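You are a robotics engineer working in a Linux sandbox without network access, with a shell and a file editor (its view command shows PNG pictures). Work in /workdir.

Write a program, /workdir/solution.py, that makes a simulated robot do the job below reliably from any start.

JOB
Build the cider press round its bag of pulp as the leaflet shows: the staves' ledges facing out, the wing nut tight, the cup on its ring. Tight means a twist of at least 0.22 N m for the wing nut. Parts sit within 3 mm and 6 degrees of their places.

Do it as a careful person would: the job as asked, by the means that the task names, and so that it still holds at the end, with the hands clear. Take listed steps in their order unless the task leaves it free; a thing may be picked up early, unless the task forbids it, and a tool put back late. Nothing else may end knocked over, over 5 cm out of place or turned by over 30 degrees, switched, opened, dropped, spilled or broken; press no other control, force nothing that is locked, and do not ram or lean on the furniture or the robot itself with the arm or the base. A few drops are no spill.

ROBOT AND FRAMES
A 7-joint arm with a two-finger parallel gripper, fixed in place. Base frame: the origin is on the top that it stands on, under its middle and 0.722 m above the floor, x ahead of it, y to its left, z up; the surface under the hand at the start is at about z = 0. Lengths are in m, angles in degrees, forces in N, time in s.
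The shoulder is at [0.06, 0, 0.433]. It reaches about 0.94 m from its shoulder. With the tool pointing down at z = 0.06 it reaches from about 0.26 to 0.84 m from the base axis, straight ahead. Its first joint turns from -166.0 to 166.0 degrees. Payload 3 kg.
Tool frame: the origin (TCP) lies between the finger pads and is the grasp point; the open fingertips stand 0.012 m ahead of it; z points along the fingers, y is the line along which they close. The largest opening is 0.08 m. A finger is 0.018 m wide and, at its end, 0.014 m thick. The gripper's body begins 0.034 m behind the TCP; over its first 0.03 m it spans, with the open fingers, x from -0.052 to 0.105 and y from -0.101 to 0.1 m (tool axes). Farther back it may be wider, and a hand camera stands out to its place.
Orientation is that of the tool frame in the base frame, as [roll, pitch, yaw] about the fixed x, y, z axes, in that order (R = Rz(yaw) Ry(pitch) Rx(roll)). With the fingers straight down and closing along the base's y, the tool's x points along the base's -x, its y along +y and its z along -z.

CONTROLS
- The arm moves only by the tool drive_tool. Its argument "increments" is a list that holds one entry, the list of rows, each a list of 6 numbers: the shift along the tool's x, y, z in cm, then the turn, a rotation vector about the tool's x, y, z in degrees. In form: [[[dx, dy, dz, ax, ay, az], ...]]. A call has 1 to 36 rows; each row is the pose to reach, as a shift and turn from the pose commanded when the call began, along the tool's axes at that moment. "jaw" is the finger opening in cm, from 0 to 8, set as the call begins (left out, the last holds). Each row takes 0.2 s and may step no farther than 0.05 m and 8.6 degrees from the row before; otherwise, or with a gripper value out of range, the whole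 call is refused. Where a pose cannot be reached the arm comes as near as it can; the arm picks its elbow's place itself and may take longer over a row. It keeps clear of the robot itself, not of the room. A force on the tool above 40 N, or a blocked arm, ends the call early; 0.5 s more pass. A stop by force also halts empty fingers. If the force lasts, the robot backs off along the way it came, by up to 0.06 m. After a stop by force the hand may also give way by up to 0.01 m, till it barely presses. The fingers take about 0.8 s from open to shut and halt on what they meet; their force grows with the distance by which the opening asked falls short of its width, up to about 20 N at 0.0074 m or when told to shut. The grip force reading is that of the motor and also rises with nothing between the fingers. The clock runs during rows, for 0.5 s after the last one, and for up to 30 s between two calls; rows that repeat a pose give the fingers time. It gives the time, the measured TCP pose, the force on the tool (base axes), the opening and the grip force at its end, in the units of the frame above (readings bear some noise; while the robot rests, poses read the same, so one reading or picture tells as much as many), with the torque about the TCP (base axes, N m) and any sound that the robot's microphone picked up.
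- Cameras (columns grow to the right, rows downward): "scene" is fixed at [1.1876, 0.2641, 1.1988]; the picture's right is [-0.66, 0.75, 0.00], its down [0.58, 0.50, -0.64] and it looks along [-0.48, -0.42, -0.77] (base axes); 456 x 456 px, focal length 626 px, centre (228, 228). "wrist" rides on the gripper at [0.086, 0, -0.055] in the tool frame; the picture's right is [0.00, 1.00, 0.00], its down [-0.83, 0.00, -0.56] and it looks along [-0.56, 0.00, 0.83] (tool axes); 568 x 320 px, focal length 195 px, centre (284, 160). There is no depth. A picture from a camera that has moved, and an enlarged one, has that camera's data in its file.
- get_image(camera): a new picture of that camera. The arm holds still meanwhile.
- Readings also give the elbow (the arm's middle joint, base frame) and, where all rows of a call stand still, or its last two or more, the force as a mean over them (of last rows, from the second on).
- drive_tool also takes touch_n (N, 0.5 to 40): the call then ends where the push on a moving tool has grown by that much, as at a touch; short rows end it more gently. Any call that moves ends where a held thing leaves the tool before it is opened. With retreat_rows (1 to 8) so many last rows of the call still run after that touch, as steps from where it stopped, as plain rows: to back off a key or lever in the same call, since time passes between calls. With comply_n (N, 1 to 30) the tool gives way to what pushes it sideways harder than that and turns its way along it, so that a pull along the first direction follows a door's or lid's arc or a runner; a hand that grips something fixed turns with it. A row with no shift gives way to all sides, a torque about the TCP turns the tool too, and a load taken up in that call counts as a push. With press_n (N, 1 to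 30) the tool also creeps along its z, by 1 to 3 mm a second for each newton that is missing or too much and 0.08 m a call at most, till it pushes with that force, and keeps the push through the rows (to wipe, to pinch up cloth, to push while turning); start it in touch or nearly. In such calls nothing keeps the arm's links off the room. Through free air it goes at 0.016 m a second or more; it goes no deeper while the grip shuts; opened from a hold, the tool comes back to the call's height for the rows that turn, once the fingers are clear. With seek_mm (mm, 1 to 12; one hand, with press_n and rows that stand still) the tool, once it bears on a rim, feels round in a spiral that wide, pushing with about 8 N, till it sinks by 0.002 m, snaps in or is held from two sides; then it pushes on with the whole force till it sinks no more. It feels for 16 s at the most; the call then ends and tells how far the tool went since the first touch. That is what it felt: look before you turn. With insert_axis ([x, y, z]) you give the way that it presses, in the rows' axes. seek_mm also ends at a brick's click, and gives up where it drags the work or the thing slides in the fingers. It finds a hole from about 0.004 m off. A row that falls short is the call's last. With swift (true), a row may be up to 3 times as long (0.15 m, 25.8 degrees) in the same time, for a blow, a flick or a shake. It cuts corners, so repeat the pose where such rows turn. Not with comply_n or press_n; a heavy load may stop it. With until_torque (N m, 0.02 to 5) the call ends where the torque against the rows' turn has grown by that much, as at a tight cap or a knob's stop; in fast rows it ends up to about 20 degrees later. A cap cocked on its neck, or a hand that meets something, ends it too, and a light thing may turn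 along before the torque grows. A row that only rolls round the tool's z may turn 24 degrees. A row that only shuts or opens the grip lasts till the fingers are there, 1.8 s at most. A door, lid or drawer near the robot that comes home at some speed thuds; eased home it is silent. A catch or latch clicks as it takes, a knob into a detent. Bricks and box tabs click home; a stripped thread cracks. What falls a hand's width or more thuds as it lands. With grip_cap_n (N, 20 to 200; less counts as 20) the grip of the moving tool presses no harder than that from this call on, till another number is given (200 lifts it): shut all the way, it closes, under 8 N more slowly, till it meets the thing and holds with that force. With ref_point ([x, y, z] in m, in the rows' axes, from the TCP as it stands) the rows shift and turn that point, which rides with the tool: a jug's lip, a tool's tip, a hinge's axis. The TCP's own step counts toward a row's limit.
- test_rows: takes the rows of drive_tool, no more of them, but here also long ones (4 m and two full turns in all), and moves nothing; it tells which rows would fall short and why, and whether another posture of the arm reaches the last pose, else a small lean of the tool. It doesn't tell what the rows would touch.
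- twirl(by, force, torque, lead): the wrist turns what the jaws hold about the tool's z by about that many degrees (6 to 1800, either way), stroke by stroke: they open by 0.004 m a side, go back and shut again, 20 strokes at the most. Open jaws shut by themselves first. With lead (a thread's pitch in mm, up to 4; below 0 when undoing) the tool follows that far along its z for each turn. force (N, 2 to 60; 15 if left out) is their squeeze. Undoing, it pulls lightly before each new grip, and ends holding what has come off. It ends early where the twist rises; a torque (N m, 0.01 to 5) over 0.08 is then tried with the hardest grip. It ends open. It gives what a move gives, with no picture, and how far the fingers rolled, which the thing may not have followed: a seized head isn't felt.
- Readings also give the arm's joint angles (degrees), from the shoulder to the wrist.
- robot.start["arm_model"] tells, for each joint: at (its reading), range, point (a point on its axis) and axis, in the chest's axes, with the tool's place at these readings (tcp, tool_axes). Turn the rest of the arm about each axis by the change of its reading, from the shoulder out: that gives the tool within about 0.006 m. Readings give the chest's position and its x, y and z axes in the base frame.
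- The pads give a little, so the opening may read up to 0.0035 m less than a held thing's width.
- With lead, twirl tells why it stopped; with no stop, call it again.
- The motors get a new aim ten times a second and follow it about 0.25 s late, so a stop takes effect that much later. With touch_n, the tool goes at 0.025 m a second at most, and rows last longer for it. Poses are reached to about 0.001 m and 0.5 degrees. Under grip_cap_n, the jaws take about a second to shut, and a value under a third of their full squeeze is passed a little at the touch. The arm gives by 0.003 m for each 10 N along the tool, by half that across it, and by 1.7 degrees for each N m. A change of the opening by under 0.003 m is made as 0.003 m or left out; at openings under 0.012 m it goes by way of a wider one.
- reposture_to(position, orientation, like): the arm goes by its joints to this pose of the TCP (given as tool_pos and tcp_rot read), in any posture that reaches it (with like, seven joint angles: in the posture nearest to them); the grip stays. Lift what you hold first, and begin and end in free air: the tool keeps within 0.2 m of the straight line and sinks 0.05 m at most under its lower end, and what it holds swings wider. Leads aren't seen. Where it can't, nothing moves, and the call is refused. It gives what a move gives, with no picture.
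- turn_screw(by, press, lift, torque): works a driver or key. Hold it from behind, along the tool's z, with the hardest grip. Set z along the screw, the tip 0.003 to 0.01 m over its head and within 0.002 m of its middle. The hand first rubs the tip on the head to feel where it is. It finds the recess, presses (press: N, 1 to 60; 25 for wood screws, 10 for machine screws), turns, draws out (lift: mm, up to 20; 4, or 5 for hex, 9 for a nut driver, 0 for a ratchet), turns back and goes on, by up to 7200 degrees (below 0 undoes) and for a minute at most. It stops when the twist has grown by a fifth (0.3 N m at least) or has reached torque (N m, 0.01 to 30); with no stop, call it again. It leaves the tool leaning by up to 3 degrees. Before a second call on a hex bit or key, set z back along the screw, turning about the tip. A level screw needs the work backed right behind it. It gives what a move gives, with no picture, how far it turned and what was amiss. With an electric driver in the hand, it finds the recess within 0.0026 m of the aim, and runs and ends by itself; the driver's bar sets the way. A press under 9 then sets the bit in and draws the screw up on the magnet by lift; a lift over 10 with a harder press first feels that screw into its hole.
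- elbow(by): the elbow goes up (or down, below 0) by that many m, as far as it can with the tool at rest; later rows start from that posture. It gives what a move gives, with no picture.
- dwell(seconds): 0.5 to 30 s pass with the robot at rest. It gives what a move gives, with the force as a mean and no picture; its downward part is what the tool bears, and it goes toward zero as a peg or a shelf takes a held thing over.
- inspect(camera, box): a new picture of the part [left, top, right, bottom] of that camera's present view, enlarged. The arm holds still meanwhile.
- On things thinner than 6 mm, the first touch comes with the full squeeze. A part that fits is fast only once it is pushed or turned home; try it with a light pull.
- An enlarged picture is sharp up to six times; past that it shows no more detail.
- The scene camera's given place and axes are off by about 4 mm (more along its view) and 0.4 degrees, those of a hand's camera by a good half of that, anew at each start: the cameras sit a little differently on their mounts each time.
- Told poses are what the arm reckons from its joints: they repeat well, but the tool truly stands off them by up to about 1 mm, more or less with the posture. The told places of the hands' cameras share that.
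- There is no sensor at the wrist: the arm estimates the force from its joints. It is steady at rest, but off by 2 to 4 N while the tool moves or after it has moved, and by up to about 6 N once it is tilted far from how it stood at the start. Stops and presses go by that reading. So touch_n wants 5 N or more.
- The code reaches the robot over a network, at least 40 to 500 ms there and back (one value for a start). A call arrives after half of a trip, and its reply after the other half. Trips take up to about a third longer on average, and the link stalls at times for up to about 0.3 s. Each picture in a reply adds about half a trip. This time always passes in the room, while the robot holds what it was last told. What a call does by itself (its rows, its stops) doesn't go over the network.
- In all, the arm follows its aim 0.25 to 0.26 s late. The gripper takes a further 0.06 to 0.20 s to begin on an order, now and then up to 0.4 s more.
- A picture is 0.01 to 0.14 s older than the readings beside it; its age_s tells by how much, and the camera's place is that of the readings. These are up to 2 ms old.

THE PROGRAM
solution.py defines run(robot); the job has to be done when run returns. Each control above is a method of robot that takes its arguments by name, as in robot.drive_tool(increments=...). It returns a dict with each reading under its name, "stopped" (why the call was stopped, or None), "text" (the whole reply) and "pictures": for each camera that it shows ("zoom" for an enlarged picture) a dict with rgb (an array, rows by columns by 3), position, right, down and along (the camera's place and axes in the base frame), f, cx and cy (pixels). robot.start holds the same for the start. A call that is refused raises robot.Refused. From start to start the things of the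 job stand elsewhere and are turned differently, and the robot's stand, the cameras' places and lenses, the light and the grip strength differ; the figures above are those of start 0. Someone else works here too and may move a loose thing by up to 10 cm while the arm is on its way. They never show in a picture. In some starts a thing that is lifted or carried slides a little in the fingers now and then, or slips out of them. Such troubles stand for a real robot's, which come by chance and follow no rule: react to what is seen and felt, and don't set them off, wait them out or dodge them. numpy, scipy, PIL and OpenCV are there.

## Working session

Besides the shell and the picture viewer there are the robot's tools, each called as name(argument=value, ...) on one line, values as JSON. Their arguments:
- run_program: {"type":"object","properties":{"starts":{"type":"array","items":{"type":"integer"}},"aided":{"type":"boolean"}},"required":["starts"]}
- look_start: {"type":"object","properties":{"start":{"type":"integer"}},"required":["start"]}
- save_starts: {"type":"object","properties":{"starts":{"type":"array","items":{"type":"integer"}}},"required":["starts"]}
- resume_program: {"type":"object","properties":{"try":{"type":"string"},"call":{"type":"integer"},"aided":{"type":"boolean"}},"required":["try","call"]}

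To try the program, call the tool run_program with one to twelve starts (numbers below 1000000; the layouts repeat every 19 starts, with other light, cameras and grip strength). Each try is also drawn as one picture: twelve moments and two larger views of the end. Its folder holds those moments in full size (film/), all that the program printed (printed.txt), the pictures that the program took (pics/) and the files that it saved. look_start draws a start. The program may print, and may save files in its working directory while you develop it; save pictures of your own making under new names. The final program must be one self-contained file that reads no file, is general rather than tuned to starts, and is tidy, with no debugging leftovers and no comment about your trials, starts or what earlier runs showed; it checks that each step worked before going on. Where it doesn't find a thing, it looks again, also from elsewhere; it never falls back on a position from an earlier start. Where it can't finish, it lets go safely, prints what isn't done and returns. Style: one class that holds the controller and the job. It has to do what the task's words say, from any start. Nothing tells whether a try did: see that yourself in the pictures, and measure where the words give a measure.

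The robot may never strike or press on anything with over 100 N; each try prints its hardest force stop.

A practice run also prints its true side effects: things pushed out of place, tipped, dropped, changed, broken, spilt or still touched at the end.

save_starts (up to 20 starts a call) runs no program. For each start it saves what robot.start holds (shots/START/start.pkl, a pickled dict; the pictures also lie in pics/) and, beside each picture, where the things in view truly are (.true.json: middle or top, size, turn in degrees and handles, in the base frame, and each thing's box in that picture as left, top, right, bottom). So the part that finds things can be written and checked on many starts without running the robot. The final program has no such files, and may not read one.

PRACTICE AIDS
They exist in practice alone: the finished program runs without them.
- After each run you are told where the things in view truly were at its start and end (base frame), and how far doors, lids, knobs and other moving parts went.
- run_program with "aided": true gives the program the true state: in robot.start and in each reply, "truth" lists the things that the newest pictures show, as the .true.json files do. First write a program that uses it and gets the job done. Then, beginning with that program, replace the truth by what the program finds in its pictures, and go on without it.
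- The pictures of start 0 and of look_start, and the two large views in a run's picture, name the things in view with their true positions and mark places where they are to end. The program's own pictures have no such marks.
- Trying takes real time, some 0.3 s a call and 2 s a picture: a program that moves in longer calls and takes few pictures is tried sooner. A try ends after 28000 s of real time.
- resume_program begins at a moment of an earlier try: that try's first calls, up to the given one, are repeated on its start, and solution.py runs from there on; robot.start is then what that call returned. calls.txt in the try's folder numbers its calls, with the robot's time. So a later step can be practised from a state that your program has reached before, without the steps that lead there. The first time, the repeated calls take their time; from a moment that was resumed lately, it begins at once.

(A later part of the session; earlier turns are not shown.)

```bash
cd /workdir && export OMP_NUM_THREADS=1 OPENBLAS_NUM_THREADS=1 && cp -r dev /tmp/dev_bak_ctx4 && python3 - <<'E'
import re
def sub(f,a,b,n=1):
    s=open(f).read(); assert a in s,(f,a); open(f,'w').write(s.replace(a,b) if n==0 else s.replace(a,b,n))
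sub('dev/p1_geom.py','''    shape.low, shape.high = shape.corners.min(0), shape.corners.max(0)
''','''    shape.skin = shape.skin[shape.skin[:, 2] > above * MM]
    shape.marks = thinned(shape.skin, PATCH)
    shape.patch = cKDTree(shape.marks).query(shape.skin)[1]
    shape.low, shape.high = shape.corners.min(0), shape.corners.max(0)
''')
sub('dev/p1_geom.py','piece=6, grain=4):\n    """Planes, short edge pieces and skin points of solids.','piece=6, grain=4, above=-np.inf):\n    """Planes, short edge pieces and skin points of solids, the points in patches round fewer marks.')
sub('dev/p1_geom.py','MM = 0.001\n','MM = 0.001\nPATCH = 0.012\n')
sub('dev/p4_shapes.py','''    shape = make_shape([box(-469, 469, -259, 259, 0, 9), *ribs, np.array(leaflet)],
                       [np.array([(x, y, z) for x in (-410, 11) for y, z in ((-70, 9), (-259, 9), (-215, 270))])],
                       piece=12, grain=7)
    shape.skin = shape.skin[shape.skin[:, 2] > 0.011]
    return shape
''','''    easel = [(x, y, z) for x in (-410, 11) for y, z in ((-70, 9), (-259, 9), (-215, 270))]
    return make_shape([box(-469, 469, -259, 259, 0, 9), *ribs, leaflet], [easel], piece=12, grain=7, above=11)
''')
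sub('dev/p4_shapes.py','''    return make_shape([], [np.r_[solid, solid - sweep * Z] for solid in solids], grain=200)
''','''    shape = make_shape([], [np.r_[solid, solid - sweep * Z] for solid in solids], grain=200)
    sides = np.split(shape.planes, shape.first[1:])
    shape.sides = np.stack([np.resize(planes, (max(map(len, sides)), 4)) for planes in sides], 1)
    return shape


def hand_gaps(hand, tool, points):
    """How far points (columns x, y, z, 1) lie outside the hand."""
    return (np.float32(hand.sides @ inverse(tool)) @ points).max(0).min(0)


def columns(points):
    return np.ascontiguousarray(np.c_[points, np.ones(len(points))].T, np.float32)


def make_clutter(things):
    """The things' skins, for quick questions about the room between them."""
    points, marks = (np.concatenate([carry(t.pose, getattr(t.shape, key)) for t in things]) for key in ("skin", "marks"))
    firsts = np.cumsum([0, *[len(t.shape.marks) for t in things]])
    return Record(tree=cKDTree(points, balanced_tree=False), points=columns(points), marks=columns(marks),
                  patch=np.concatenate([t.shape.patch + first for t, first in zip(things, firsts)]))
''')
sub('dev/p4b_grips.py','''        skin = carry(inverse(grip.pose), SHAPES[name].skin)
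        grip.clear = depth_in(hand_shape(round(grip.width / MM) + 5, 60), skin).min() > 0.8 * MM
''','''        hand = hand_shape(round(grip.width / MM) + 5, 60)
        grip.clear = hand_gaps(hand, grip.pose, columns(SHAPES[name].skin)).min() > 0.8 * MM
''')
f='dev/p6_control.py'
sub(f,'''        return cKDTree(np.concatenate([carry(t.pose, t.shape.skin) for t in self.others(*skipped)]))''','''        return make_clutter(self.others(*skipped))''')
sub(f,'clutter.query(centres','clutter.tree.query(centres')
sub(f,'''    def hand_room(self, tool, opening, points, sweep=0):''','''    def hand_room(self, tool, opening, clutter, sweep=0):''')
sub(f,'''        local = carry(inverse(tool), points)
        local = local[((local > hand.low - least) & (local < hand.high + least)).all(1)]
        return min(least, depth_in(hand, local).min(initial=1.0))
''','''        gaps = hand_gaps(hand, tool, clutter.marks)
        least = min(least, gaps.min())
        if least < 0:
            return least
        near = np.flatnonzero((gaps < least + PATCH).take(clutter.patch))
        return hand_gaps(hand, tool, clutter.points[:, near]).min(initial=least)
''')
sub(f,'thinned(carry(self.hold, self.held.shape.skin), 0.02)','carry(self.hold, self.held.shape.marks)')
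sub(f,'np.full(len(points), 0.01)','np.full(len(points), 0.006)')
f='dev/p7_plan.py'
sub(f,'''        points = clutter.data[clutter.query_ball_point(tool[:3, 3] - 0.07 * tool[:3, 2], 0.25)]
''','')
sub(f,'opening, points, 70)','opening, clutter, 70)')
sub(f,'grip.width, points)','grip.width, clutter)')
sub(f,'thinned(SHAPES[name].skin, 0.008)','SHAPES[name].skin[::5]')
sub(f,'clutter.query(carry','clutter.tree.query(carry')
sub(f,'clutter.data[:, :2]','clutter.marks[:2].T')
sub(f,'clutter.data','clutter',0)
E
timeout 500 python3 -m cProfile -s tottime dev/t_plan.py 13 2>&1 | cut -c1-220 | head -24
```

```text
13 61s st. st. st[r11]. st[r11]. st[r11]. st. st[r999]. st[r215]. ho. ha>. haFAIL[0.22 0.17 0.01] bl. blFAIL[0.16 0.28 0.01] di.(7) wi. cuFAIL[0.29 0.01 0.01]
         20208817 function calls (20124125 primitive calls) in 62.834 seconds

   Ordered by: internal time

   ncalls  tottime  percall  cumtime  percall filename:lineno(function)
    13928   23.907    0.002   24.876    0.002 _cat.py:1001(room)
   662965    6.007    0.000    6.007    0.000 {method 'reduce' of 'numpy.ufunc' objects}
    71527    4.996    0.000   10.425    0.000 _cat.py:559(hand_gaps)
    16726    2.791    0.000    7.289    0.000 _cat.py:251(solve_arm)
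    13485    2.414    0.000    2.414    0.000 {method 'reduceat' of 'numpy.ufunc' objects}
   102130    2.118    0.000    2.979    0.000 _index_tricks_impl.py:344(__getitem__)
   196959    1.096    0.000    1.246    0.000 _cat.py:228(spin)
    28989    0.952    0.000    0.952    0.000 {method 'take' of 'numpy.ndarray' objects}
   175806    0.934    0.000    2.007    0.000 _linalg.py:557(inv)
   139429    0.798    0.000    0.815    0.000 _cat.py:51(carry)
    43076    0.776    0.000   14.999    0.000 _cat.py:1028(hand_room)
    13485    0.737    0.000    3.151    0.000 _cat.py:100(depth_in)
      102    0.693    0.007    1.284    0.013 _cat.py:568(make_clutter)
    57406    0.518    0.000    1.766    0.000 _cat.py:727(ground)
    20364    0.511    0.000    1.807    0.000 _cat.py:60(twist_between)
       51    0.506    0.010    2.036    0.040 _cat.py:105(make_shape)
     8903    0.467    0.000   11.599    0.001 _cat.py:1006(arm_room)
    11411    0.460    0.000    1.132    0.000 _cat.py:237(link_poses)
```

```bash
cd /workdir && export OMP_NUM_THREADS=1 OPENBLAS_NUM_THREADS=1 && cat > /tmp/ed.py <<'E'
def sub(f,a,b,n=1):
    f='/workdir/dev/%s.py'%f
    s=open(f).read(); assert a in s,(f,a); open(f,'w').write(s.replace(a,b) if n==0 else s.replace(a,b,n))
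def cut(f,a,b,new):
    f='/workdir/dev/%s.py'%f
    s=open(f).read(); i=s.index(a); j=s.index(b,i) if b else len(s); open(f,'w').write(s[:i]+new+s[j:])
E
python3 - <<'E'
import sys; sys.path.insert(0,'/tmp')
from ed import *
cut('p4_shapes','''    shape = make_shape([], [np.r_[solid, solid - sweep''','# Balls that cover the hand','''    return make_shape([], [np.r_[solid, solid - sweep * Z] for solid in solids], grain=200)


''')
sub('p1_geom','''    shape.skin = shape.skin[shape.skin[:, 2] > above * MM]
''','''    sides = np.split(shape.planes, first[1:])
    shape.sides = np.stack([np.resize(side, (max(map(len, sides)), 4)) for side in sides], 1)
    shape.skin = shape.skin[shape.skin[:, 2] > above * MM]
''')
open('/workdir/dev/p1_geom.py','a').write('''

def make_clutter(things):
    """The things' skins, kept for quick questions about the room between them."""
    points, marks = (np.concatenate([carry(t.pose, getattr(t.shape, key)) for t in things]) for key in ("skin", "marks"))
    firsts = np.cumsum([0, *[len(t.shape.marks) for t in things]])
    columns = [np.ascontiguousarray(np.c_[p, np.ones(len(p))].T, np.float32) for p in (points, marks)]
    return Record(tree=cKDTree(marks), points=columns[0], marks=columns[1],
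                  patch=np.concatenate([t.shape.patch + first for t, first in zip(things, firsts)]))


def clearance(shape, at, clutter, most=0.02):
    """Free space between the shape at that pose and the clutter; below 0 where they cut into each other."""
    sides = np.float32(shape.sides @ inverse(at))
    gaps = (sides @ clutter.marks).max(0).min(0)
    least = min(most, gaps.min())
    if least < -MM:
        return least
    near = np.flatnonzero((gaps < least + PATCH).take(clutter.patch))
    return (sides @ clutter.points[:, near]).max(0).min(initial=least)
''')
sub('p4b_grips','''        grip.clear = hand_gaps(hand, grip.pose, columns(SHAPES[name].skin)).min() > 0.8 * MM
''','''        grip.clear = clearance(hand, grip.pose, lone_part(name)) > 0.8 * MM
''')
sub('p4b_grips','''def clears_part(''','''@lru_cache(maxsize=None)
def lone_part(name):
    return make_clutter([make_thing(name, np.eye(4))])


def clears_part(''')
cut('p6_control','''        if least < 0:
            return least
        gaps = hand''','''    def strain''','''        return least if least < 0 else clearance(hand, tool, clutter, least)

''')
cut('p7_plan','''        skin = SHAPES[name].skin[::5]''','''    def ways_to''','''        least = min(clearance(SHAPES[name], rest, clutter) - MM, 0.004)
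        return all(clearance(SHAPES[name], at, clutter) >= least for at in poses)

''')
sub('p1_geom','''    return np.r_[b[:3, 3] - a[:3, 3], Rotation.from_matrix(b[:3, :3] @ a[:3, :3].T).as_rotvec()]''','''    return np.r_[b[:3, 3] - a[:3, 3], Rotation.from_matrix(b[:3, :3] @ a[:3, :3].T).as_rotvec()]''')
E
timeout 500 python3 -m cProfile -s tottime dev/t_plan.py 13 2>&1 | cut -c1-220 | head -14; tools/plan_all.sh
```

```text
13 42s st. st. st[r11]. st[r11]. st[r11]. st. st[r999]. st. ho. ha>. haFAIL[0.22 0.17 0.01] bl. blFAIL[0.16 0.28 0.01] di.(7) wi. cuFAIL[0.29 0.01 0.01]
         19697471 function calls (19611071 primitive calls) in 43.798 seconds

   Ordered by: internal time

   ncalls  tottime  percall  cumtime  percall filename:lineno(function)
    50136    6.820    0.000   15.033    0.000 _cat.py:189(clearance)
   659499    6.395    0.000    6.395    0.000 {method 'reduce' of 'numpy.ufunc' objects}
    17078    3.003    0.000    7.808    0.000 _cat.py:273(solve_arm)
    13485    2.690    0.000    2.690    0.000 {method 'reduceat' of 'numpy.ufunc' objects}
    13235    2.670    0.000    3.545    0.000 _cat.py:1008(room)
   100261    2.166    0.000    3.052    0.000 _index_tricks_impl.py:344(__getitem__)
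    40445    1.315    0.000    1.315    0.000 {method 'take' of 'numpy.ndarray' objects}
   191191    1.086    0.000    1.236    0.000 _cat.py:250(spin)
0 31s st[r15]. st. st. st[r12]. st. st. st>>. st>. ho>. ha[r11]. ha>. bl. bl. di[r15]. wi. cu[r27].
1 49s st[r999]. st. st. st[r59]. st[r11]. st>. st>. st>[r999]. ho. ha[r236][r220]>[r999]. ha[r47][r40]>. bl. blP[r165][r25]. di. wi[r97]>. cu[r78].
2 39s st. st[r999]. st[r73][r13]. st. st[r999]. st[r53]. st>. st. ho. ha>. ha!0.6>. bl. bl. di. wi[r29]>. cu.
3 36s st[r11]. st[r13][r143]. st. st. st[r999]. st[r13][r11]. st[r12]>. st>[r17]. ho. ha. ha. bl. blP. di. wi[r12][r12]. cu[r61][r27].
4 38s st. st[r999]. st. st. st[r13]. st[r13][r39]. st>. st>>. ho. ha[r11][r27]. ha>.{8} blP[r12]. blP. di. wi. cu[r105][r31].
5 32s st. st. st. st[r15]. st[r11]>. st[r21]. st>. st>. ho[r15]. ha[r73][r121]. ha. bl. blP. di. wi. cu.
6 43s st. st[r16]. st. st. st. st>. st>. st>. ho. ha. ha[r27]>. bl. blP. di!0.6[r157]. wi. cu[r82].
7 33s st[r999]. st[r205]. st. st. st[r83].{7} st. st[r17]. st>>[r97]. ho. ha.{8} ha. bl. bl. di. wi>. cu!0.3.
8 36s st. st. st. st. st. st>. st>. st[r19]>. ho. ha. ha>. bl. bl>. di. wi. cu.
9 44s st[r175]. st. st. st[r33][r157]. st[r25][r21]. st[r11]>. st>. st>>[r999]. ho[r232]. ha. ha. blFAIL[ 0.38 -0.23  0.01] blFAIL[ 0.21 -0.01  0.01] di. wi>. cu.
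10 47s st. st. st. st. st[r121]. st>. st>>. stFAIL[0.13 0.37 0.01] ho. ha[r91][r250]. ha[r39]. bl[r65][r17]>. blFAIL[0.43 0.27 0.01] diP. wi. cu.
11 32s st. st. st. st. st. st>. st>. st>. ho. ha[r11]. ha[r11]. bl. blFAIL[0.64 0.04 0.01] di. wi. cu[r999][r275].
12 43s st. st[r13][r13]. st. st[r13]. st. st[r28]. st. st>[r999]. ho. ha. ha[r193]>. bl[r33]. blFAIL[0.17 0.18 0.01] di. wi. cu.
13 39s st. st. st[r11]. st[r11]. st[r11]. st. st[r999]. st. ho. ha>. haFAIL[0.22 0.17 0.01] bl. blFAIL[0.16 0.28 0.01] di.(7) wi. cuFAIL[0.29 0.01 0.01]
14 41s st. st[r20]. st. st. st[r10]>. st>. st>. st>>. ho[r11]. ha[r12]. ha[r45]>. bl[r39][r45]. bl. di. wi. cu.
15 60s st. st. st. st. st>. st>. st>. st>. ho[r15]. ha. ha>. bl. blFAIL[0.44 0.2  0.01] di!0.6[r197].(7) wi. cu[r19].
16 49s st. st[r11]. st. st. st[r19]. st. st[r15]. st>. ho. ha[r17][r11]>. ha>. bl. bl. diFAIL[ 0.18 -0.02  0.01] wi[r18]. cu[r123].
17 48s st. st. st. st. st>. st>. st>. st>>. ho. ha. ha>. bl. bl. di[r18]. wi. cu.
18 34s st. st. st. st. st[r15][r21]. st. st>. st>>[r999]. ho. ha. ha. bl. bl[r999][r85]. di. wi>. cu.
```

```bash
cd /workdir && export OMP_NUM_THREADS=1 OPENBLAS_NUM_THREADS=1 && cat > /tmp/r.py <<'E'
import sys; sys.path.insert(0,'/workdir/dev')
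import t_plan
from t_plan import *
def terms(c,J,cl):
    frames=link_poses(J); balls=arm_balls(frames)
    hand = np.einsum("nij,kj->nki", frames[:, 7, :3, :3], HAND_BALLS[:, :3]) + frames[:, None, 7, :3, 3]
    outer = np.concatenate([balls[:, 7:], hand], 1); sizes = np.r_[BALL_SIZE[7:], HAND_BALLS[:, 3]]
    column = np.clip(outer[..., 2:], 0.1, SHOULDER[2]) * Z + SHOULDER * (X + Y)
    girth = np.interp(outer[..., 2], (0.12, 0.2, 0.27, 0.34), (0.09, 0.07, 0.07, 0.115))
    tc=(np.linalg.norm(outer - column, axis=2) - girth - sizes).min(1)
    ta=(np.linalg.norm(hand[:, :, None] - balls[:, None, :9], axis=3) - BALL_SIZE[:9] - HAND_BALLS[:, 3:]).min((1,2))
    return (np.c_[c.air(frames[:,7],cl),c.room(balls,BALL_SIZE,cl),tc,ta]*1e3).round()
def go(c,J):
    cl=c.clutter()
    for k,b in enumerate(c.detours(c.joints,J)):
        if c.way_is_free([c.joints,*b,J],cl): break
    else: k=999
    if k>100:
        L=np.linspace(c.joints,J,40); t=terms(c,L,cl)
        print(k,c.held and c.held.name,c.joints.round(),J.round(),'air,arm,col,self',t[0],t[-1],'min',t.min(0))
    c.joints=J; return ''
t_plan.go=go
for s in sys.argv[1:]: dry(int(s))
E
(python3 /tmp/r.py 1 2 3 4 > /tmp/r1.txt & python3 /tmp/r.py 7 9 11 18 > /tmp/r2.txt; wait); cat /tmp/r1.txt /tmp/r2.txt | grep air
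```

```text
999 stave [  56.   54.   26.   69.  -25.   72. -186.] [  40.    8.  -16.  150. -146.  -21.   84.] air,arm,col,self [ 41. 303. 417.  65.] [ 21. 284. 102.  57.] min [ -5.  76. 102.  57.]
999 stave [ 97.  19.  -4. 136.   3.  15.   0.] [  49.    5.   13.  156.  156.  -10. -138.] air,arm,col,self [124.  49. 233. 111.] [ 21. 266.  57.  80.] min [-14.  49.  57.  80.]
236 None [ 50.   9.  13. 131. -13.  58. -18.] [  29.   22.  -22.  155. -147.  -17.  -24.] air,arm,col,self [ 77. 337. 234.  96.] [ 20. 210.  65.  87.] min [-19.  52.  65.  87.]
220 half plate [  25.   23.  -18.  154. -147.  -16.  -24.] [ 94.  22.  -2. 142.   3.   6.   0.] air,arm,col,self [ 13. 202.  65.  88.] [124.  52. 204. 108.] min [-34.  -2.  65.  88.]
999 half plate [  94.   34.   -2.  110.    2.   56. -180.] [ 81.   5.  -9. 150. 135. -26. -66.] air,arm,col,self [124.  63. 333.  72.] [ 12. 317.  89.  87.] min [ 0. 63. 89. 72.]
165 None [  13.   23.   -2.  156. -145.   -1.   60.] [ -82.   83.   71.  154. -104.   75.   66.] air,arm,col,self [28. 73. 29. 77.] [ 32. 200.  52.  67.] min [-33. -12.  22.  67.]
999 stave [ 71.  56.   5.  65.  -1.  50. -18.] [  55.    5.   28.  152.  156.  -15. -144.] air,arm,col,self [ 37. 305. 443.  98.] [ 21. 283.  82.  73.] min [-12.  73.  82.  73.]
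999 stave [ 84.  34.  -4. 106. -11.  36.  72.] [ 93.  17.   7. 142. 145. -23. -72.] air,arm,col,self [110. 288. 330.  72.] [ 21.  48. 120.  91.] min [-13.  48. 120.  72.]
143 stave [  13.   37.    2.   96.    7.   66. -162.] [ -57.   16.   59.  156. -146.   -3.   90.] air,arm,col,self [ 54. 284. 380.  85.] [ 21. 260.  66.  59.] min [-2. 85. 66. 59.]
999 stave [  11.   21.   -7.  125.   15.   42. -144.] [  67.   11.  -18.  150.  158.  -13. -120.] air,arm,col,self [ 70. 291. 292.  99.] [ 21. 272.  91.  89.] min [-21.  62.  91.  89.]
999 stave [ 34.  52.   3.  75.  13.  37. -42.] [  58.    6.  -25.  152.  132.   -5. -114.] air,arm,col,self [106. 299. 436.  89.] [ 21. 279. 101.  98.] min [-14.  88. 101.  88.]
105 None [ 87. -31. -69. 143. -36.  55.   0.] [-121.   82.   73.  146.  -77.   94. -132.] air,arm,col,self [ 68. 422. 150. 112.] [ 59. 182.  98. 102.] min [-32.  31.  66.  71.]
999 stave [22. 51.  5. 73. -4. 56. 36.] [ -25.   13.   58.  154.  147.  -22. -144.] air,arm,col,self [ 44. 296. 425.  96.] [ 21. 100.  65.  68.] min [-12.  59.  65.  68.]
205 None [ -31.   15.   64.  150.  146.  -27. -144.] [ 44.  46. -10.  88. -18.  43.  90.] air,arm,col,self [14. 99. 85. 64.] [ 67. 265. 378.  60.] min [-21.  70.  85.  60.]
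175 stave [ 37.  30.  -2. 112.   8.  29. -24.] [ -22.    9.  -11.  149. -149.  -23.   72.] air,arm,col,self [122. 304. 334.  97.] [ 21. 284.  86.  64.] min [-11.  79.  86.  64.]
157 stave [-79.  47.  87. 152. -56.  49. -84.] [ 26.   6.  -5. 153. 153. -19. -90.] air,arm,col,self [ 41. 304.  88.  92.] [ 21. 284.  54. 100.] min [-31.  21.  54.  92.]
999 stave [ -16.   34.   61.  130.  -46.   42. -192.] [ -71.   13.   74.  155.  149.  -25. -150.] air,arm,col,self [124. 307. 196.  65.] [ 21. 286.  59.  62.] min [-10.  69.  59.  62.]
232 None [ -73.   15.   76.  151.  148.  -29. -150.] [  5.  32.   4. 130.   4.   8. -18.] air,arm,col,self [ 25. 301.  71.  59.] [ 48. 201. 258.  98.] min [-17.  71.  71.  59.]
999 None [-80. -73.  78. 133.  69.  87. -78.] [ -27.   32.   19.  147. -141.  -16.   12.] air,arm,col,self [ 68. 411. 259.  68.] [ 40.  85.  73. 100.] min [-30.  36.  73.  68.]
275 cup [ -19.   23.   18.  152. -133.  -20.   12.] [ -43.   23.   29.  152.   64.   32. -162.] air,arm,col,self [66. 84. 81. 98.] [ 32. 166. 149.  84.] min [-34.  -1.  66.  84.]
999 stave [  38.   20.    4.  128.    8.   40. -144.] [  -9.   12.   29.  148.  144.  -15. -126.] air,arm,col,self [124. 287. 275.  98.] [ 21. 268. 112.  84.] min [-18.  67. 112.  84.]
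999 None [ 63.   0. -54. 138.  -7.  50. -30.] [  8.  26.  26. 150. 138. -21.  24.] air,arm,col,self [ 62. 373. 211.  90.] [27. 96. 97. 92.] min [-34.  34.  97.  90.]
```

```bash
cd /workdir && export OMP_NUM_THREADS=1 OPENBLAS_NUM_THREADS=1 && python3 dev/t_map.py 9 11 12 15 3 4
```

```text
(no output)
```

View /workdir/pics/map.png

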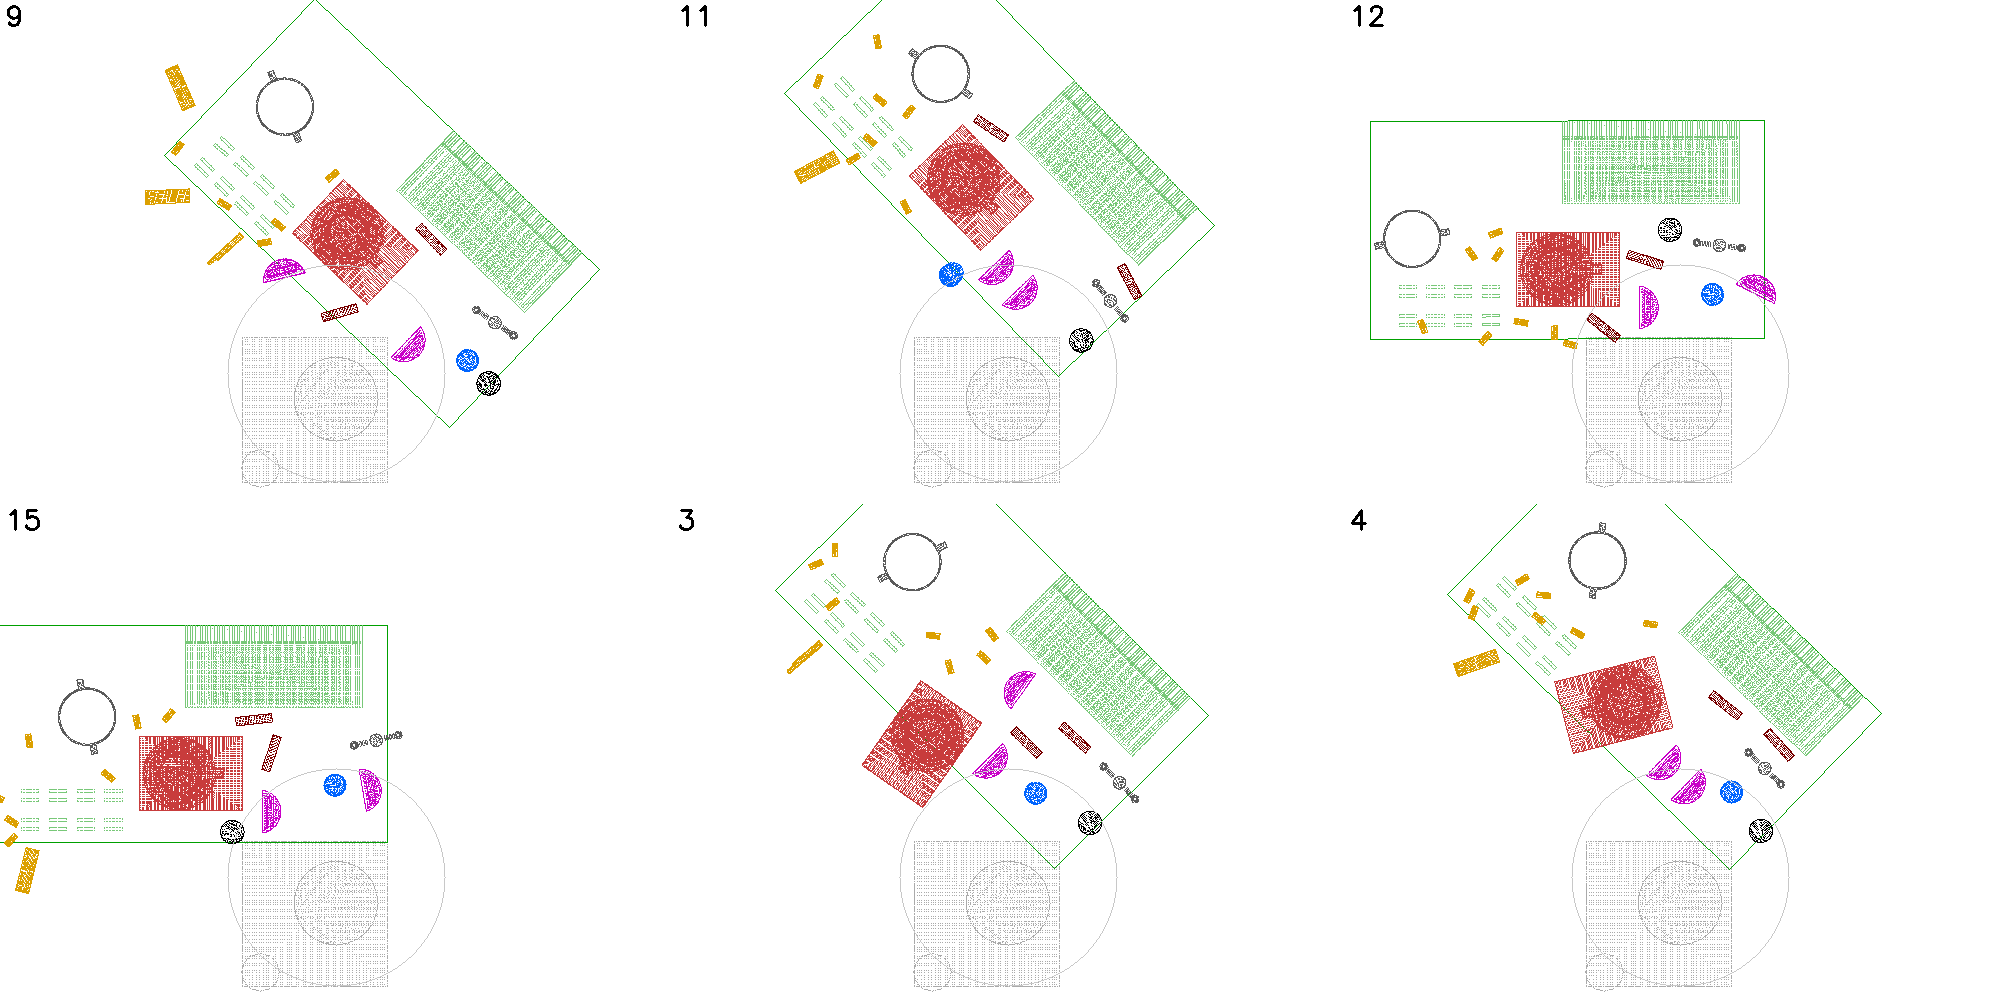

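```bash
cd /workdir && export OMP_NUM_THREADS=1 OPENBLAS_NUM_THREADS=1 && cat > /tmp/sk.py <<'E'
import sys; sys.path.insert(0,'/workdir/dev')
from t_why2 import *
def case(s,idx,near):
    st=pickle.load(open(f'shots/{s}/start.pkl','rb')); c=CiderPress(Record(start=st))
    F=[make_thing(*x) for x in pickle.load(open('data/found%d.pk'%s,'rb'))]
    c.things+=F; c.mat=F[-1]; c.stand=F[0]; loose=F[1:-1]; name=LEAFLET[idx].name
    th=min((t for t in loose if t.name==name),key=lambda t:np.linalg.norm(t.pose[:2,3]-near)); loose=[t for t in loose if t is not th]
    for k,seat in enumerate(LEAFLET[:idx]):
        t=next(t for t in loose if t.name==seat.name); t.pose=c.stand.pose@seat.pose; loose=[x for x in loose if x is not t]
    return c,th
CASES=[(9,12,(.38,-.23)),(9,11,(.21,-.01)),(10,12,(.43,.27)),(11,12,(.64,.04)),(12,12,(.17,.18)),(15,12,(.44,.2)),(13,12,(.16,.28)),(13,10,(.22,.17)),(1,12,(.33,.1)),(3,12,(.38,-.15)),(4,12,(.37,-.2)),(4,11,(.47,-.1)),(5,12,(.13,-.42)),(6,12,(0,0))]
if __name__=='__main__':
  for a in CASES:
    c,th=case(*a); cl=c.clutter(th); own=make_clutter([th]); print(a,th.name,th.pose[:3,3])
    for d,roll in [(0,0),(15,0),(30,0),(45,0),(60,0),(0,10),(0,20),(15,10),(30,10),(30,20),(45,10)]:
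        best=[]
        for g in grips_for(th.name):
            if g.width>.03: continue
            r=np.radians(d); gp=(g.width+.018*np.sin(r))/np.cos(r); al=np.sqrt(.018**2+gp**2-g.width**2)/2
            off=g.contact[0] if th.name=='block' else g.contact[1]
            if d and abs(off)+al>(.045 if th.name=='block' else .037): continue
            P=pose(g.contact); ax=np.cross(g.pose[:3,1],Z)
            for sd,sr in {(d,roll),(-d,roll),(d,-roll),(-d,-roll)}:
                at=th.pose@P@turn(Z,sd)@turn(ax,sr)@inverse(P); tool=at@g.pose; op=min(.08,gp+.007+roll*.0002)
                if roll: tool=shift(z=.003*roll/10)@tool
                room=c.hand_room(tool,op,cl,70)
                if room>.002 and clearance(hand_shape(round(op/MM),60),tool,own)>.0005 and c.reach(cl,tool@shift(z=-.06),tool) is not None:
                    sw=min(clearance(th.shape,th.pose@P@turn(Z,sd*u)@inverse(P),cl) for u in(.5,1))
                    best.append((min(room,sw+.004),room,sw,tilt(tool),off))
        if best: b=max(best); print('   yaw',d,'roll',roll,'n',len(best),'room %.1f sweep %.1f tilt %.0f off %.0f'%(b[1]*1e3,b[2]*1e3,b[3],b[4]*1e3))
E
time python3 /tmp/sk.py
```

```text
(9, 12, (0.38, -0.23)) block [ 0.38 -0.23  0.01]
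   yaw 0 roll 20 n 6 room 2.5 sweep 15.7 tilt 20 off -34
   yaw 30 roll 20 n 6 room 2.7 sweep 0.3 tilt 20 off 0
   yaw 45 roll 10 n 9 room 2.0 sweep -2.5 tilt 22 off -1
(9, 11, (0.21, -0.01)) block [ 0.21 -0.01  0.01]
(10, 12, (0.43, 0.27)) block [0.43 0.27 0.01]
(11, 12, (0.64, 0.04)) block [0.64 0.04 0.01]
   yaw 15 roll 0 n 2 room 4.8 sweep 15.4 tilt 40 off 32
   yaw 30 roll 0 n 13 room 2.9 sweep 8.8 tilt 20 off 19
   yaw 60 roll 0 n 2 room 3.2 sweep 0.3 tilt 20 off 1
   yaw 0 roll 20 n 6 room 6.5 sweep 17.5 tilt 35 off 32
   yaw 15 roll 10 n 5 room 4.0 sweep 15.3 tilt 41 off 32
   yaw 30 roll 10 n 18 room 5.1 sweep 17.4 tilt 41 off -2
   yaw 30 roll 20 n 11 room 10.9 sweep 8.4 tilt 22 off 19
   yaw 45 roll 10 n 7 room 4.9 sweep 9.6 tilt 41 off -2
(12, 12, (0.17, 0.18)) block [0.17 0.18 0.01]
(15, 12, (0.44, 0.2)) block [0.44 0.2  0.01]
   yaw 60 roll 0 n 1 room 2.3 sweep -4.0 tilt 0 off 0
   yaw 0 roll 20 n 11 room 4.4 sweep 12.4 tilt 20 off 34
   yaw 30 roll 10 n 1 room 2.6 sweep -5.6 tilt 23 off 25
   yaw 30 roll 20 n 27 room 4.6 sweep 2.2 tilt 23 off 1
   yaw 45 roll 10 n 10 room 2.8 sweep 1.0 tilt 32 off -22
(13, 12, (0.16, 0.28)) block [0.16 0.28 0.01]
   yaw 30 roll 0 n 4 room 4.1 sweep -2.2 tilt 40 off 24
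   yaw 45 roll 0 n 6 room 4.1 sweep -3.3 tilt 40 off 18
   yaw 30 roll 10 n 8 room 6.9 sweep -0.1 tilt 51 off 18
   yaw 30 roll 20 n 31 room 8.1 sweep 7.5 tilt 53 off -2
   yaw 45 roll 10 n 8 room 4.3 sweep 3.7 tilt 14 off 1
(13, 10, (0.22, 0.17)) half plate [0.22 0.17 0.01]
   yaw 15 roll 0 n 4 room 4.5 sweep 20.0 tilt 1 off 0
   yaw 30 roll 0 n 4 room 5.2 sweep 20.0 tilt 10 off 21
   yaw 45 roll 0 n 2 room 7.9 sweep 1.5 tilt 60 off 17
   yaw 0 roll 10 n 14 room 4.4 sweep 20.0 tilt 14 off -21
   yaw 0 roll 20 n 72 room 11.3 sweep 20.0 tilt 28 off -22
   yaw 15 roll 10 n 30 room 10.6 sweep 20.0 tilt 9 off 0
   yaw 30 roll 10 n 17 room 8.0 sweep 20.0 tilt 9 off 22
   yaw 30 roll 20 n 106 room 13.3 sweep 17.6 tilt 35 off 18
   yaw 45 roll 10 n 4 room 8.2 sweep 1.5 tilt 60 off 17
(1, 12, (0.33, 0.1)) block [0.32 0.1  0.01]
   yaw 15 roll 0 n 5 room 3.5 sweep 20.0 tilt 40 off 22
   yaw 30 roll 0 n 10 room 3.0 sweep -4.6 tilt 10 off 25
   yaw 45 roll 0 n 14 room 2.8 sweep -4.6 tilt 10 off 19
   yaw 60 roll 0 n 12 room 3.4 sweep -4.6 tilt 10 off 1
   yaw 0 roll 10 n 3 room 2.7 sweep 15.5 tilt 31 off 2
   yaw 0 roll 20 n 63 room 11.2 sweep 15.5 tilt 20 off 34
   yaw 15 roll 10 n 14 room 3.9 sweep 20.0 tilt 31 off 28
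   yaw 30 roll 10 n 49 room 3.6 sweep -0.4 tilt 22 off -1
   yaw 30 roll 20 n 16 room 5.8 sweep 5.5 tilt 20 off 0
   yaw 45 roll 10 n 35 room 4.3 sweep 5.1 tilt 14 off -21
(3, 12, (0.38, -0.15)) block [ 0.39 -0.16  0.01]
   yaw 15 roll 0 n 29 room 4.6 sweep 20.0 tilt 30 off 32
   yaw 30 roll 0 n 192 room 17.7 sweep 16.7 tilt 40 off 24
   yaw 45 roll 0 n 145 room 20.0 sweep 20.0 tilt 30 off 22
   yaw 60 roll 0 n 30 room 20.0 sweep 18.1 tilt 10 off 1
   yaw 0 roll 10 n 228 room 15.7 sweep 20.0 tilt 10 off 34
   yaw 0 roll 20 n 209 room 20.0 sweep 20.0 tilt 22 off 33
   yaw 15 roll 10 n 305 room 20.0 sweep 20.0 tilt 22 off 33
   yaw 30 roll 10 n 320 room 20.0 sweep 20.0 tilt 31 off 28
   yaw 30 roll 20 n 163 room 20.0 sweep 20.0 tilt 22 off 1
   yaw 45 roll 10 n 189 room 20.0 sweep 20.0 tilt 22 off 21
(4, 12, (0.37, -0.2)) block [ 0.38 -0.24  0.01]
   yaw 15 roll 0 n 1 room 2.1 sweep -3.9 tilt 50 off 32
   yaw 30 roll 20 n 20 room 5.6 sweep 8.7 tilt 22 off 27
   yaw 45 roll 10 n 7 room 2.0 sweep -3.8 tilt 32 off -2
(4, 11, (0.47, -0.1)) block [ 0.47 -0.11  0.01]
   yaw 30 roll 0 n 1 room 2.8 sweep 11.3 tilt 30 off -2
   yaw 45 roll 0 n 42 room 10.3 sweep 16.2 tilt 30 off -22
   yaw 60 roll 0 n 19 room 12.5 sweep 4.1 tilt 20 off -1
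   yaw 0 roll 10 n 6 room 2.9 sweep 20.0 tilt 14 off 33
   yaw 0 roll 20 n 121 room 19.3 sweep 20.0 tilt 23 off 19
   yaw 15 roll 10 n 45 room 9.0 sweep 11.4 tilt 22 off 33
   yaw 30 roll 10 n 105 room 14.8 sweep 11.3 tilt 32 off -2
   yaw 30 roll 20 n 50 room 16.7 sweep 11.0 tilt 20 off 0
   yaw 45 roll 10 n 64 room 13.9 sweep 20.0 tilt 23 off 21
(5, 12, (0.13, -0.42)) block [ 0.13 -0.43  0.01]
   yaw 45 roll 0 n 2 room 3.3 sweep -5.3 tilt 30 off -18
   yaw 60 roll 0 n 4 room 3.4 sweep -3.6 tilt 20 off 1
   yaw 0 roll 20 n 46 room 6.8 sweep 20.0 tilt 22 off -33
   yaw 30 roll 10 n 21 room 4.9 sweep 3.4 tilt 32 off 2
   yaw 30 roll 20 n 20 room 6.3 sweep 14.8 tilt 20 off -26
   yaw 45 roll 10 n 26 room 5.9 sweep 8.2 tilt 14 off 21
(6, 12, (0, 0)) block [0.33 0.13 0.01]
   yaw 0 roll 0 n 250 room 20.0 sweep 20.0 tilt 30 off -2
   yaw 15 roll 0 n 406 room 20.0 sweep 20.0 tilt 30 off 32
   yaw 30 roll 0 n 352 room 20.0 sweep 20.0 tilt 30 off 24
   yaw 45 roll 0 n 171 room 20.0 sweep 20.0 tilt 30 off 18
   yaw 60 roll 0 n 36 room 20.0 sweep 20.0 tilt 20 off -1
   yaw 0 roll 10 n 439 room 20.0 sweep 20.0 tilt 32 off -2
   yaw 0 roll 20 n 272 room 20.0 sweep 20.0 tilt 22 off -1
   yaw 15 roll 10 n 614 room 20.0 sweep 20.0 tilt 32 off -2
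   yaw 30 roll 10 n 443 room 20.0 sweep 20.0 tilt 22 off 25
   yaw 30 roll 20 n 164 room 20.0 sweep 20.0 tilt 20 off 20
   yaw 45 roll 10 n 195 room 20.0 sweep 20.0 tilt 14 off 19
real	0m39.889s
user	0m39.521s
sys	0m0.157s
```

```bash
cd /workdir && export OMP_NUM_THREADS=1 OPENBLAS_NUM_THREADS=1 && cp /tmp/ed.py dev/ed.py && cp /tmp/sk.py dev/t_cases.py && python3 - <<'E'
import sys; sys.path.insert(0,'/tmp')
from ed import *
cut('p6_control','    def way_is_free(','    def raised(','''    def free_stretch(self, start, end, ends, clutter):
        """How far a line of postures keeps its height and its distance, or at least gains them near the route's ends."""
        joints = np.linspace(start, end, int(np.abs(end - start).max() / 2) + 3)
        places = link_poses(joints)[:, 7, :3, 3]
        gone = np.linalg.norm(places[:, None] - ends.places, axis=2)
        needed = np.minimum(0.022, (ends.freedom - 0.003 + 0.1 * gone).min(1))
        lowest = np.minimum(0.18, (ends.places[:, 2] - 0.01 + 0.3 * gone).min(1))
        blocked = np.flatnonzero((self.freedom(joints, clutter) < needed) | (places[:, 2] < lowest))
        return joints[max(blocked[0] - 3, 0)] if len(blocked) else end

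''')
cut('p6_control','    def detours(','    # ------------------------------------------------------------ looking','''    def route(self, start, end, clutter):
        """The postures by which to go to the end: by way of raised ones, or else as two trees of them find."""
        both = np.array([start, end])
        ends = Record(places=link_poses(both)[:, 7, :3, 3], freedom=self.freedom(both, clutter))
        trees = [[start]], [[end]]

        def grow(tree, aim):
            path = min(tree, key=lambda path: np.linalg.norm((path[-1] - aim) * JOINT_WEIGHTS))
            tree.append([*path, self.free_stretch(path[-1], aim, ends, clutter)])
            return tree[-1][-1]

        for attempt in range(400):
            side = attempt % 2
            if attempt < 7:
                aim = self.raised(both[side], 0.07 * ((attempt + 1) // 2)) if attempt else start
            else:
                aim = both[side] + (both[1 - side] - both[side]) * self.random.random(7) * self.random.random()
                aim += (EASY_POSTURE - aim) * [0, 1, 0, 1, 0, 0.7, 0] * self.random.random(7)
                aim = np.clip(aim + self.random.normal(0, 12, 7), self.limits[0] + 8, self.limits[1] - [8, 8, 8, 16, 8, 8, 8])
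            aim = grow(trees[side], aim)
            if grow(trees[1 - side], aim) is aim:
                path, route = [*trees[0][-1], *trees[1][-1][-2::-1]], []
                while len(path) > 1:
                    path = path[next((k for k in range(len(path) - 1, 1, -1)
                                      if self.free_stretch(path[0], path[k], ends, clutter) is path[k]), 1):]
                    route.append(path[0])
                self.tries = attempt
                return route
        return None

''')
sub('p4_shapes','WRIST_SIZE =','JOINT_WEIGHTS = np.array([1, 1, 0.7, 0.8, 0.5, 0.5, 0.25])\nWRIST_SIZE =')
cut('t_plan','def go(','def dry(','''def go(c,J):
    t=time.time(); r=c.route(c.joints,J,c.clutter()); t=time.time()-t
    L=r and np.abs(np.diff([c.joints,*r],axis=0)).max(1).sum()
    if V: print('   route',r and (c.tries,len(r),round(L),round(np.abs(J-c.joints).max())),'%.1fs'%t)
    c.joints=J; return '[NONE]' if r is None else '' if c.tries<40 else '[r%d,%d]'%(c.tries,len(r))
''')
E
timeout 500 python3 dev/t_plan.py -v 1 | cut -c1-200
```

```text
stave seat 10/10 c1.8+1.2+2.9 r11/7.6 tcp [ 7.  0. 90.] open 0.0518 0.0398 [  60.   67.   21.   64.  -26.   63. -186.] [  24.   17.    4.  147. -145.  -14.   84.] 1.8s
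   route (0, 1, 270, 270) 0.0s
   route (117, 2, 271, 270) 1.6s
stave seat 0/0 c1.8+0.9+2.0 r18/8.7 tcp [ 7.  0. 90.] open 0.0518 0.0398 [80. 52. -3. 92.  4. 36. 42.] [-23.  26.  55. 149. -56.  26. -96.] 1.3s
   route (2, 2, 193, 148) 0.0s
   route (12, 3, 180, 140) 0.2s
stave seat 10/10 c1.7+1.4+1.8 r20/9.3 tcp [ 8.  0. 72.] open 0.0518 0.0398 [  49.   73.   49.   78.  -62.   66. -192.] [  25.   21.   28.  144.  -33.   29. -186.] 1.3s
   route (0, 1, 103, 103) 0.0s
   route (0, 1, 73, 73) 0.0s
stave seat 10/10 c1.5+0.9+3.5 r20/5.1 tcp [ 2.  0. 90.] open 0.0518 0.0398 [ 79.  45.  -7. 107.  -9.  23.  72.] [ 71.  20.   2. 142. 145. -18. -72.] 2.8s
   route (0, 1, 258, 258) 0.0s
   route (19, 2, 245, 159) 0.3s
stave seat 0/0 c1.8+2.9+5.0 r16/2.2 tcp [ 7.  0. 90.] open 0.0518 0.0358 [ 77.  24.   0. 156.   4.  -0.  72.] [ 132.  -41. -108.  154.  -78.   40.  -42.] 1.2s
   route (2, 2, 149, 144) 0.0s
   route (0, 1, 114, 114) 0.0s
stave STAGE 10/10 c1.6+1.4+0.9 r8/20.0 tcp [-2.  0. 90.] open 0.0518 0.0518 [  32.   32.    9.  133.   10.   21. -132.] [  32.   41.    7.  114.    9.   30. -120.] 2.8s
   route (0, 1, 102, 102) 0.0s
   route (0, 1, 19, 19) 0.0s
stave seat 10/10 c1.9+0.9+3.1 r20/3.0 tcp [10.  0. 72.] open 0.0518 0.0358 [ 49.  42.  -7. 118. -17.  19.  90.] [  44.   20.    5.  142.   -2.   28. -174.] 1.3s
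   route (3, 2, 223, 210) 0.0s
   route (0, 1, 264, 264) 0.1s
stave STAGE 40/50 c2.9+3.4+1.6 r6/20.0 tcp [12.  0. 72.] open 0.0518 0.0518 [  36.   87.   60.  124. -126.   98.  -30.] [  78.   58.    8.   87.   12.   82. -162.] 1.7s
   route (2, 2, 201, 144) 0.0s
   route (6, 2, 151, 132) 0.1s
stave seat 10/10 c1.9+0.9+4.4 r20/2.7 tcp [10.  0. 72.] open 0.0518 0.0358 [  88.   39.    3.  123.    7.   27. -156.] [  -4.   29.   58.  150.  -70.   37. -198.] 0.7s
   route (0, 1, 60, 60) 0.0s
   route (4, 2, 164, 126) 0.1s
stave STAGE 10/10 c1.6+2.4+0.9 r16/20.0 tcp [-2.  0. 90.] open 0.0518 0.0518 [103.  31. -10. 144. 146. -10. -42.] [ 92.  35.  -1. 137.  -4.  -2.   6.] 2.5s
   route (1, 2, 250, 215) 0.0s
   route (1, 2, 184, 147) 0.1s
stave seat 10/10 c1.9+0.9+5.3 r20/2.5 tcp [10.  0. 72.] open 0.0518 0.0358 [  94.   39.   -2.  121.    3.   29. -180.] [  66.   16.   -5.  151.  155.   -4. -138.] 0.9s
   route (0, 1, 186, 186) 0.0s
   route None 4.5s
hoop seat 20/20 c3.2+1.1+1.7 r18/6.1 tcp [83.  0. 17.] open 0.034 0.022 [  78.   56.  -16.  107.  -26.    6. -102.] [ 62.  17.  -2. 138. -13.  43. -18.] 0.8s
   route (2, 2, 251, 181) 0.0s
   route (1, 2, 108, 84) 0.0s
half plate seat 20/20 c2.5+3.5+4.7 r15/1.8 tcp [26. 20. 33.] open 0.034 0.022 [  4.  46.  16. 143. 156. -13.  42.] [ -45.   37.   75.  152.  -37.   43. -114.] 2.0s
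   route (9, 2, 175, 168) 0.1s
   route (30, 3, 259, 189) 1.0s
half plate STAGE 10/10 c2.2+2.8+0.9 r20/20.0 tcp [26. 28. 28.] open 0.034 0.034 [  7.  41.   1. 151. 152.   1.  36.] [  94.   47.   -1.  114.    3.   28. -180.] 2.7s
   route (15, 3, 254, 184) 0.2s
   route (44, 3, 279, 216) 1.5s
half plate seat 20/20 c2.3+1.5+5.5 r20/1.4 tcp [ 26. -20.  32.] open 0.034 0.022 [  60.   50.   22.  121. -127.   13.  -72.] [-21.  24.  62. 147. -13.  37.  54.] 1.0s
   route (1, 2, 124, 124) 0.0s
   route (7, 2, 170, 144) 0.2s
block seat 10/10 c1.7+2.2+3.6 r19/2.7 tcp [-20.   0.  18.] open 0.04 0.028 [ -46.   44.   15.  146. -155.    4. -150.] [-34.  38.  79. 148. -61.  53.   6.] 2.0s
   route (3, 2, 272, 204) 0.1s
   route (4, 3, 310, 156) 0.2s
   route (51, 3, 173, 101) 0.3s
block PUSH [0.043 0.005 0.   ] tilt 0 cost 3.5 [   1.   41.    9.  149. -149.   11.   60.] 2.3s
block seat 0/0 c1.8+2.8+5.7 r5/1.6 tcp [-34.   0.  15.] open 0.04 0.024 [ -78.   91.   57.  145. -119.   73.   66.] [140. -56. -97. 153. -79.  57.  18.] 1.1s
   route (45, 4, 177, 95) 0.3s
   route (13, 3, 280, 217) 0.7s
disc seat 20/20 c4.7+4.0+3.5 r3/3.0 tcp [ 0.  0. 16.] open 0.076 0.064 [  37.   49.   30.  148.  -70.   26. -114.] [ 144.  -74.  -91.  145.  -75.   95. -162.] 1.5s
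   route (9, 3, 217, 147) 0.1s
   route (107, 3, 197, 154) 1.5s
wing nut STAGE 30/30 c1.6+2.5+1.2 r6/20.0 tcp [ 0.  0. 20.] open 0.05 0.05 [ -90.   70.   37.  140. -135.   13. -162.] [90. 55.  2. 97. -4. 58.  0.] 0.8s
   route (9, 3, 315, 240) 0.1s
   route (30, 4, 284, 178) 0.6s
wing nut seat 0/0 c1.9+0.9+2.0 r20/13.0 tcp [ 0.  0. 16.] open 0.05 0.038 [ 93.  48.  -1. 122.   3.  11. -30.] [ 127.  -68.  -87.  156.  -78.   72. -138.] 0.2s
   route (1, 2, 63, 51) 0.0s
   route (0, 1, 108, 108) 0.0s
cup seat 40/40 c0.7+2.2+2.3 r7/8.3 tcp [ 0.  0. 26.] open 0.07 0.058 [ -51.   37.    7.  147.   10.   36. -174.] [ -65.   73.   33.  146. -140.    6.    6.] 1.8s
   route (0, 1, 176, 176) 0.0s
   route (5, 5, 311, 180) 0.4s
1 49s st[r117,2]. st. st. st. st. st>. st>. st>[NONE]. ho. ha. ha[r44,3]>. bl. blP[r51,3][r45,4]. di[r107,3]. wi>. cu.
```

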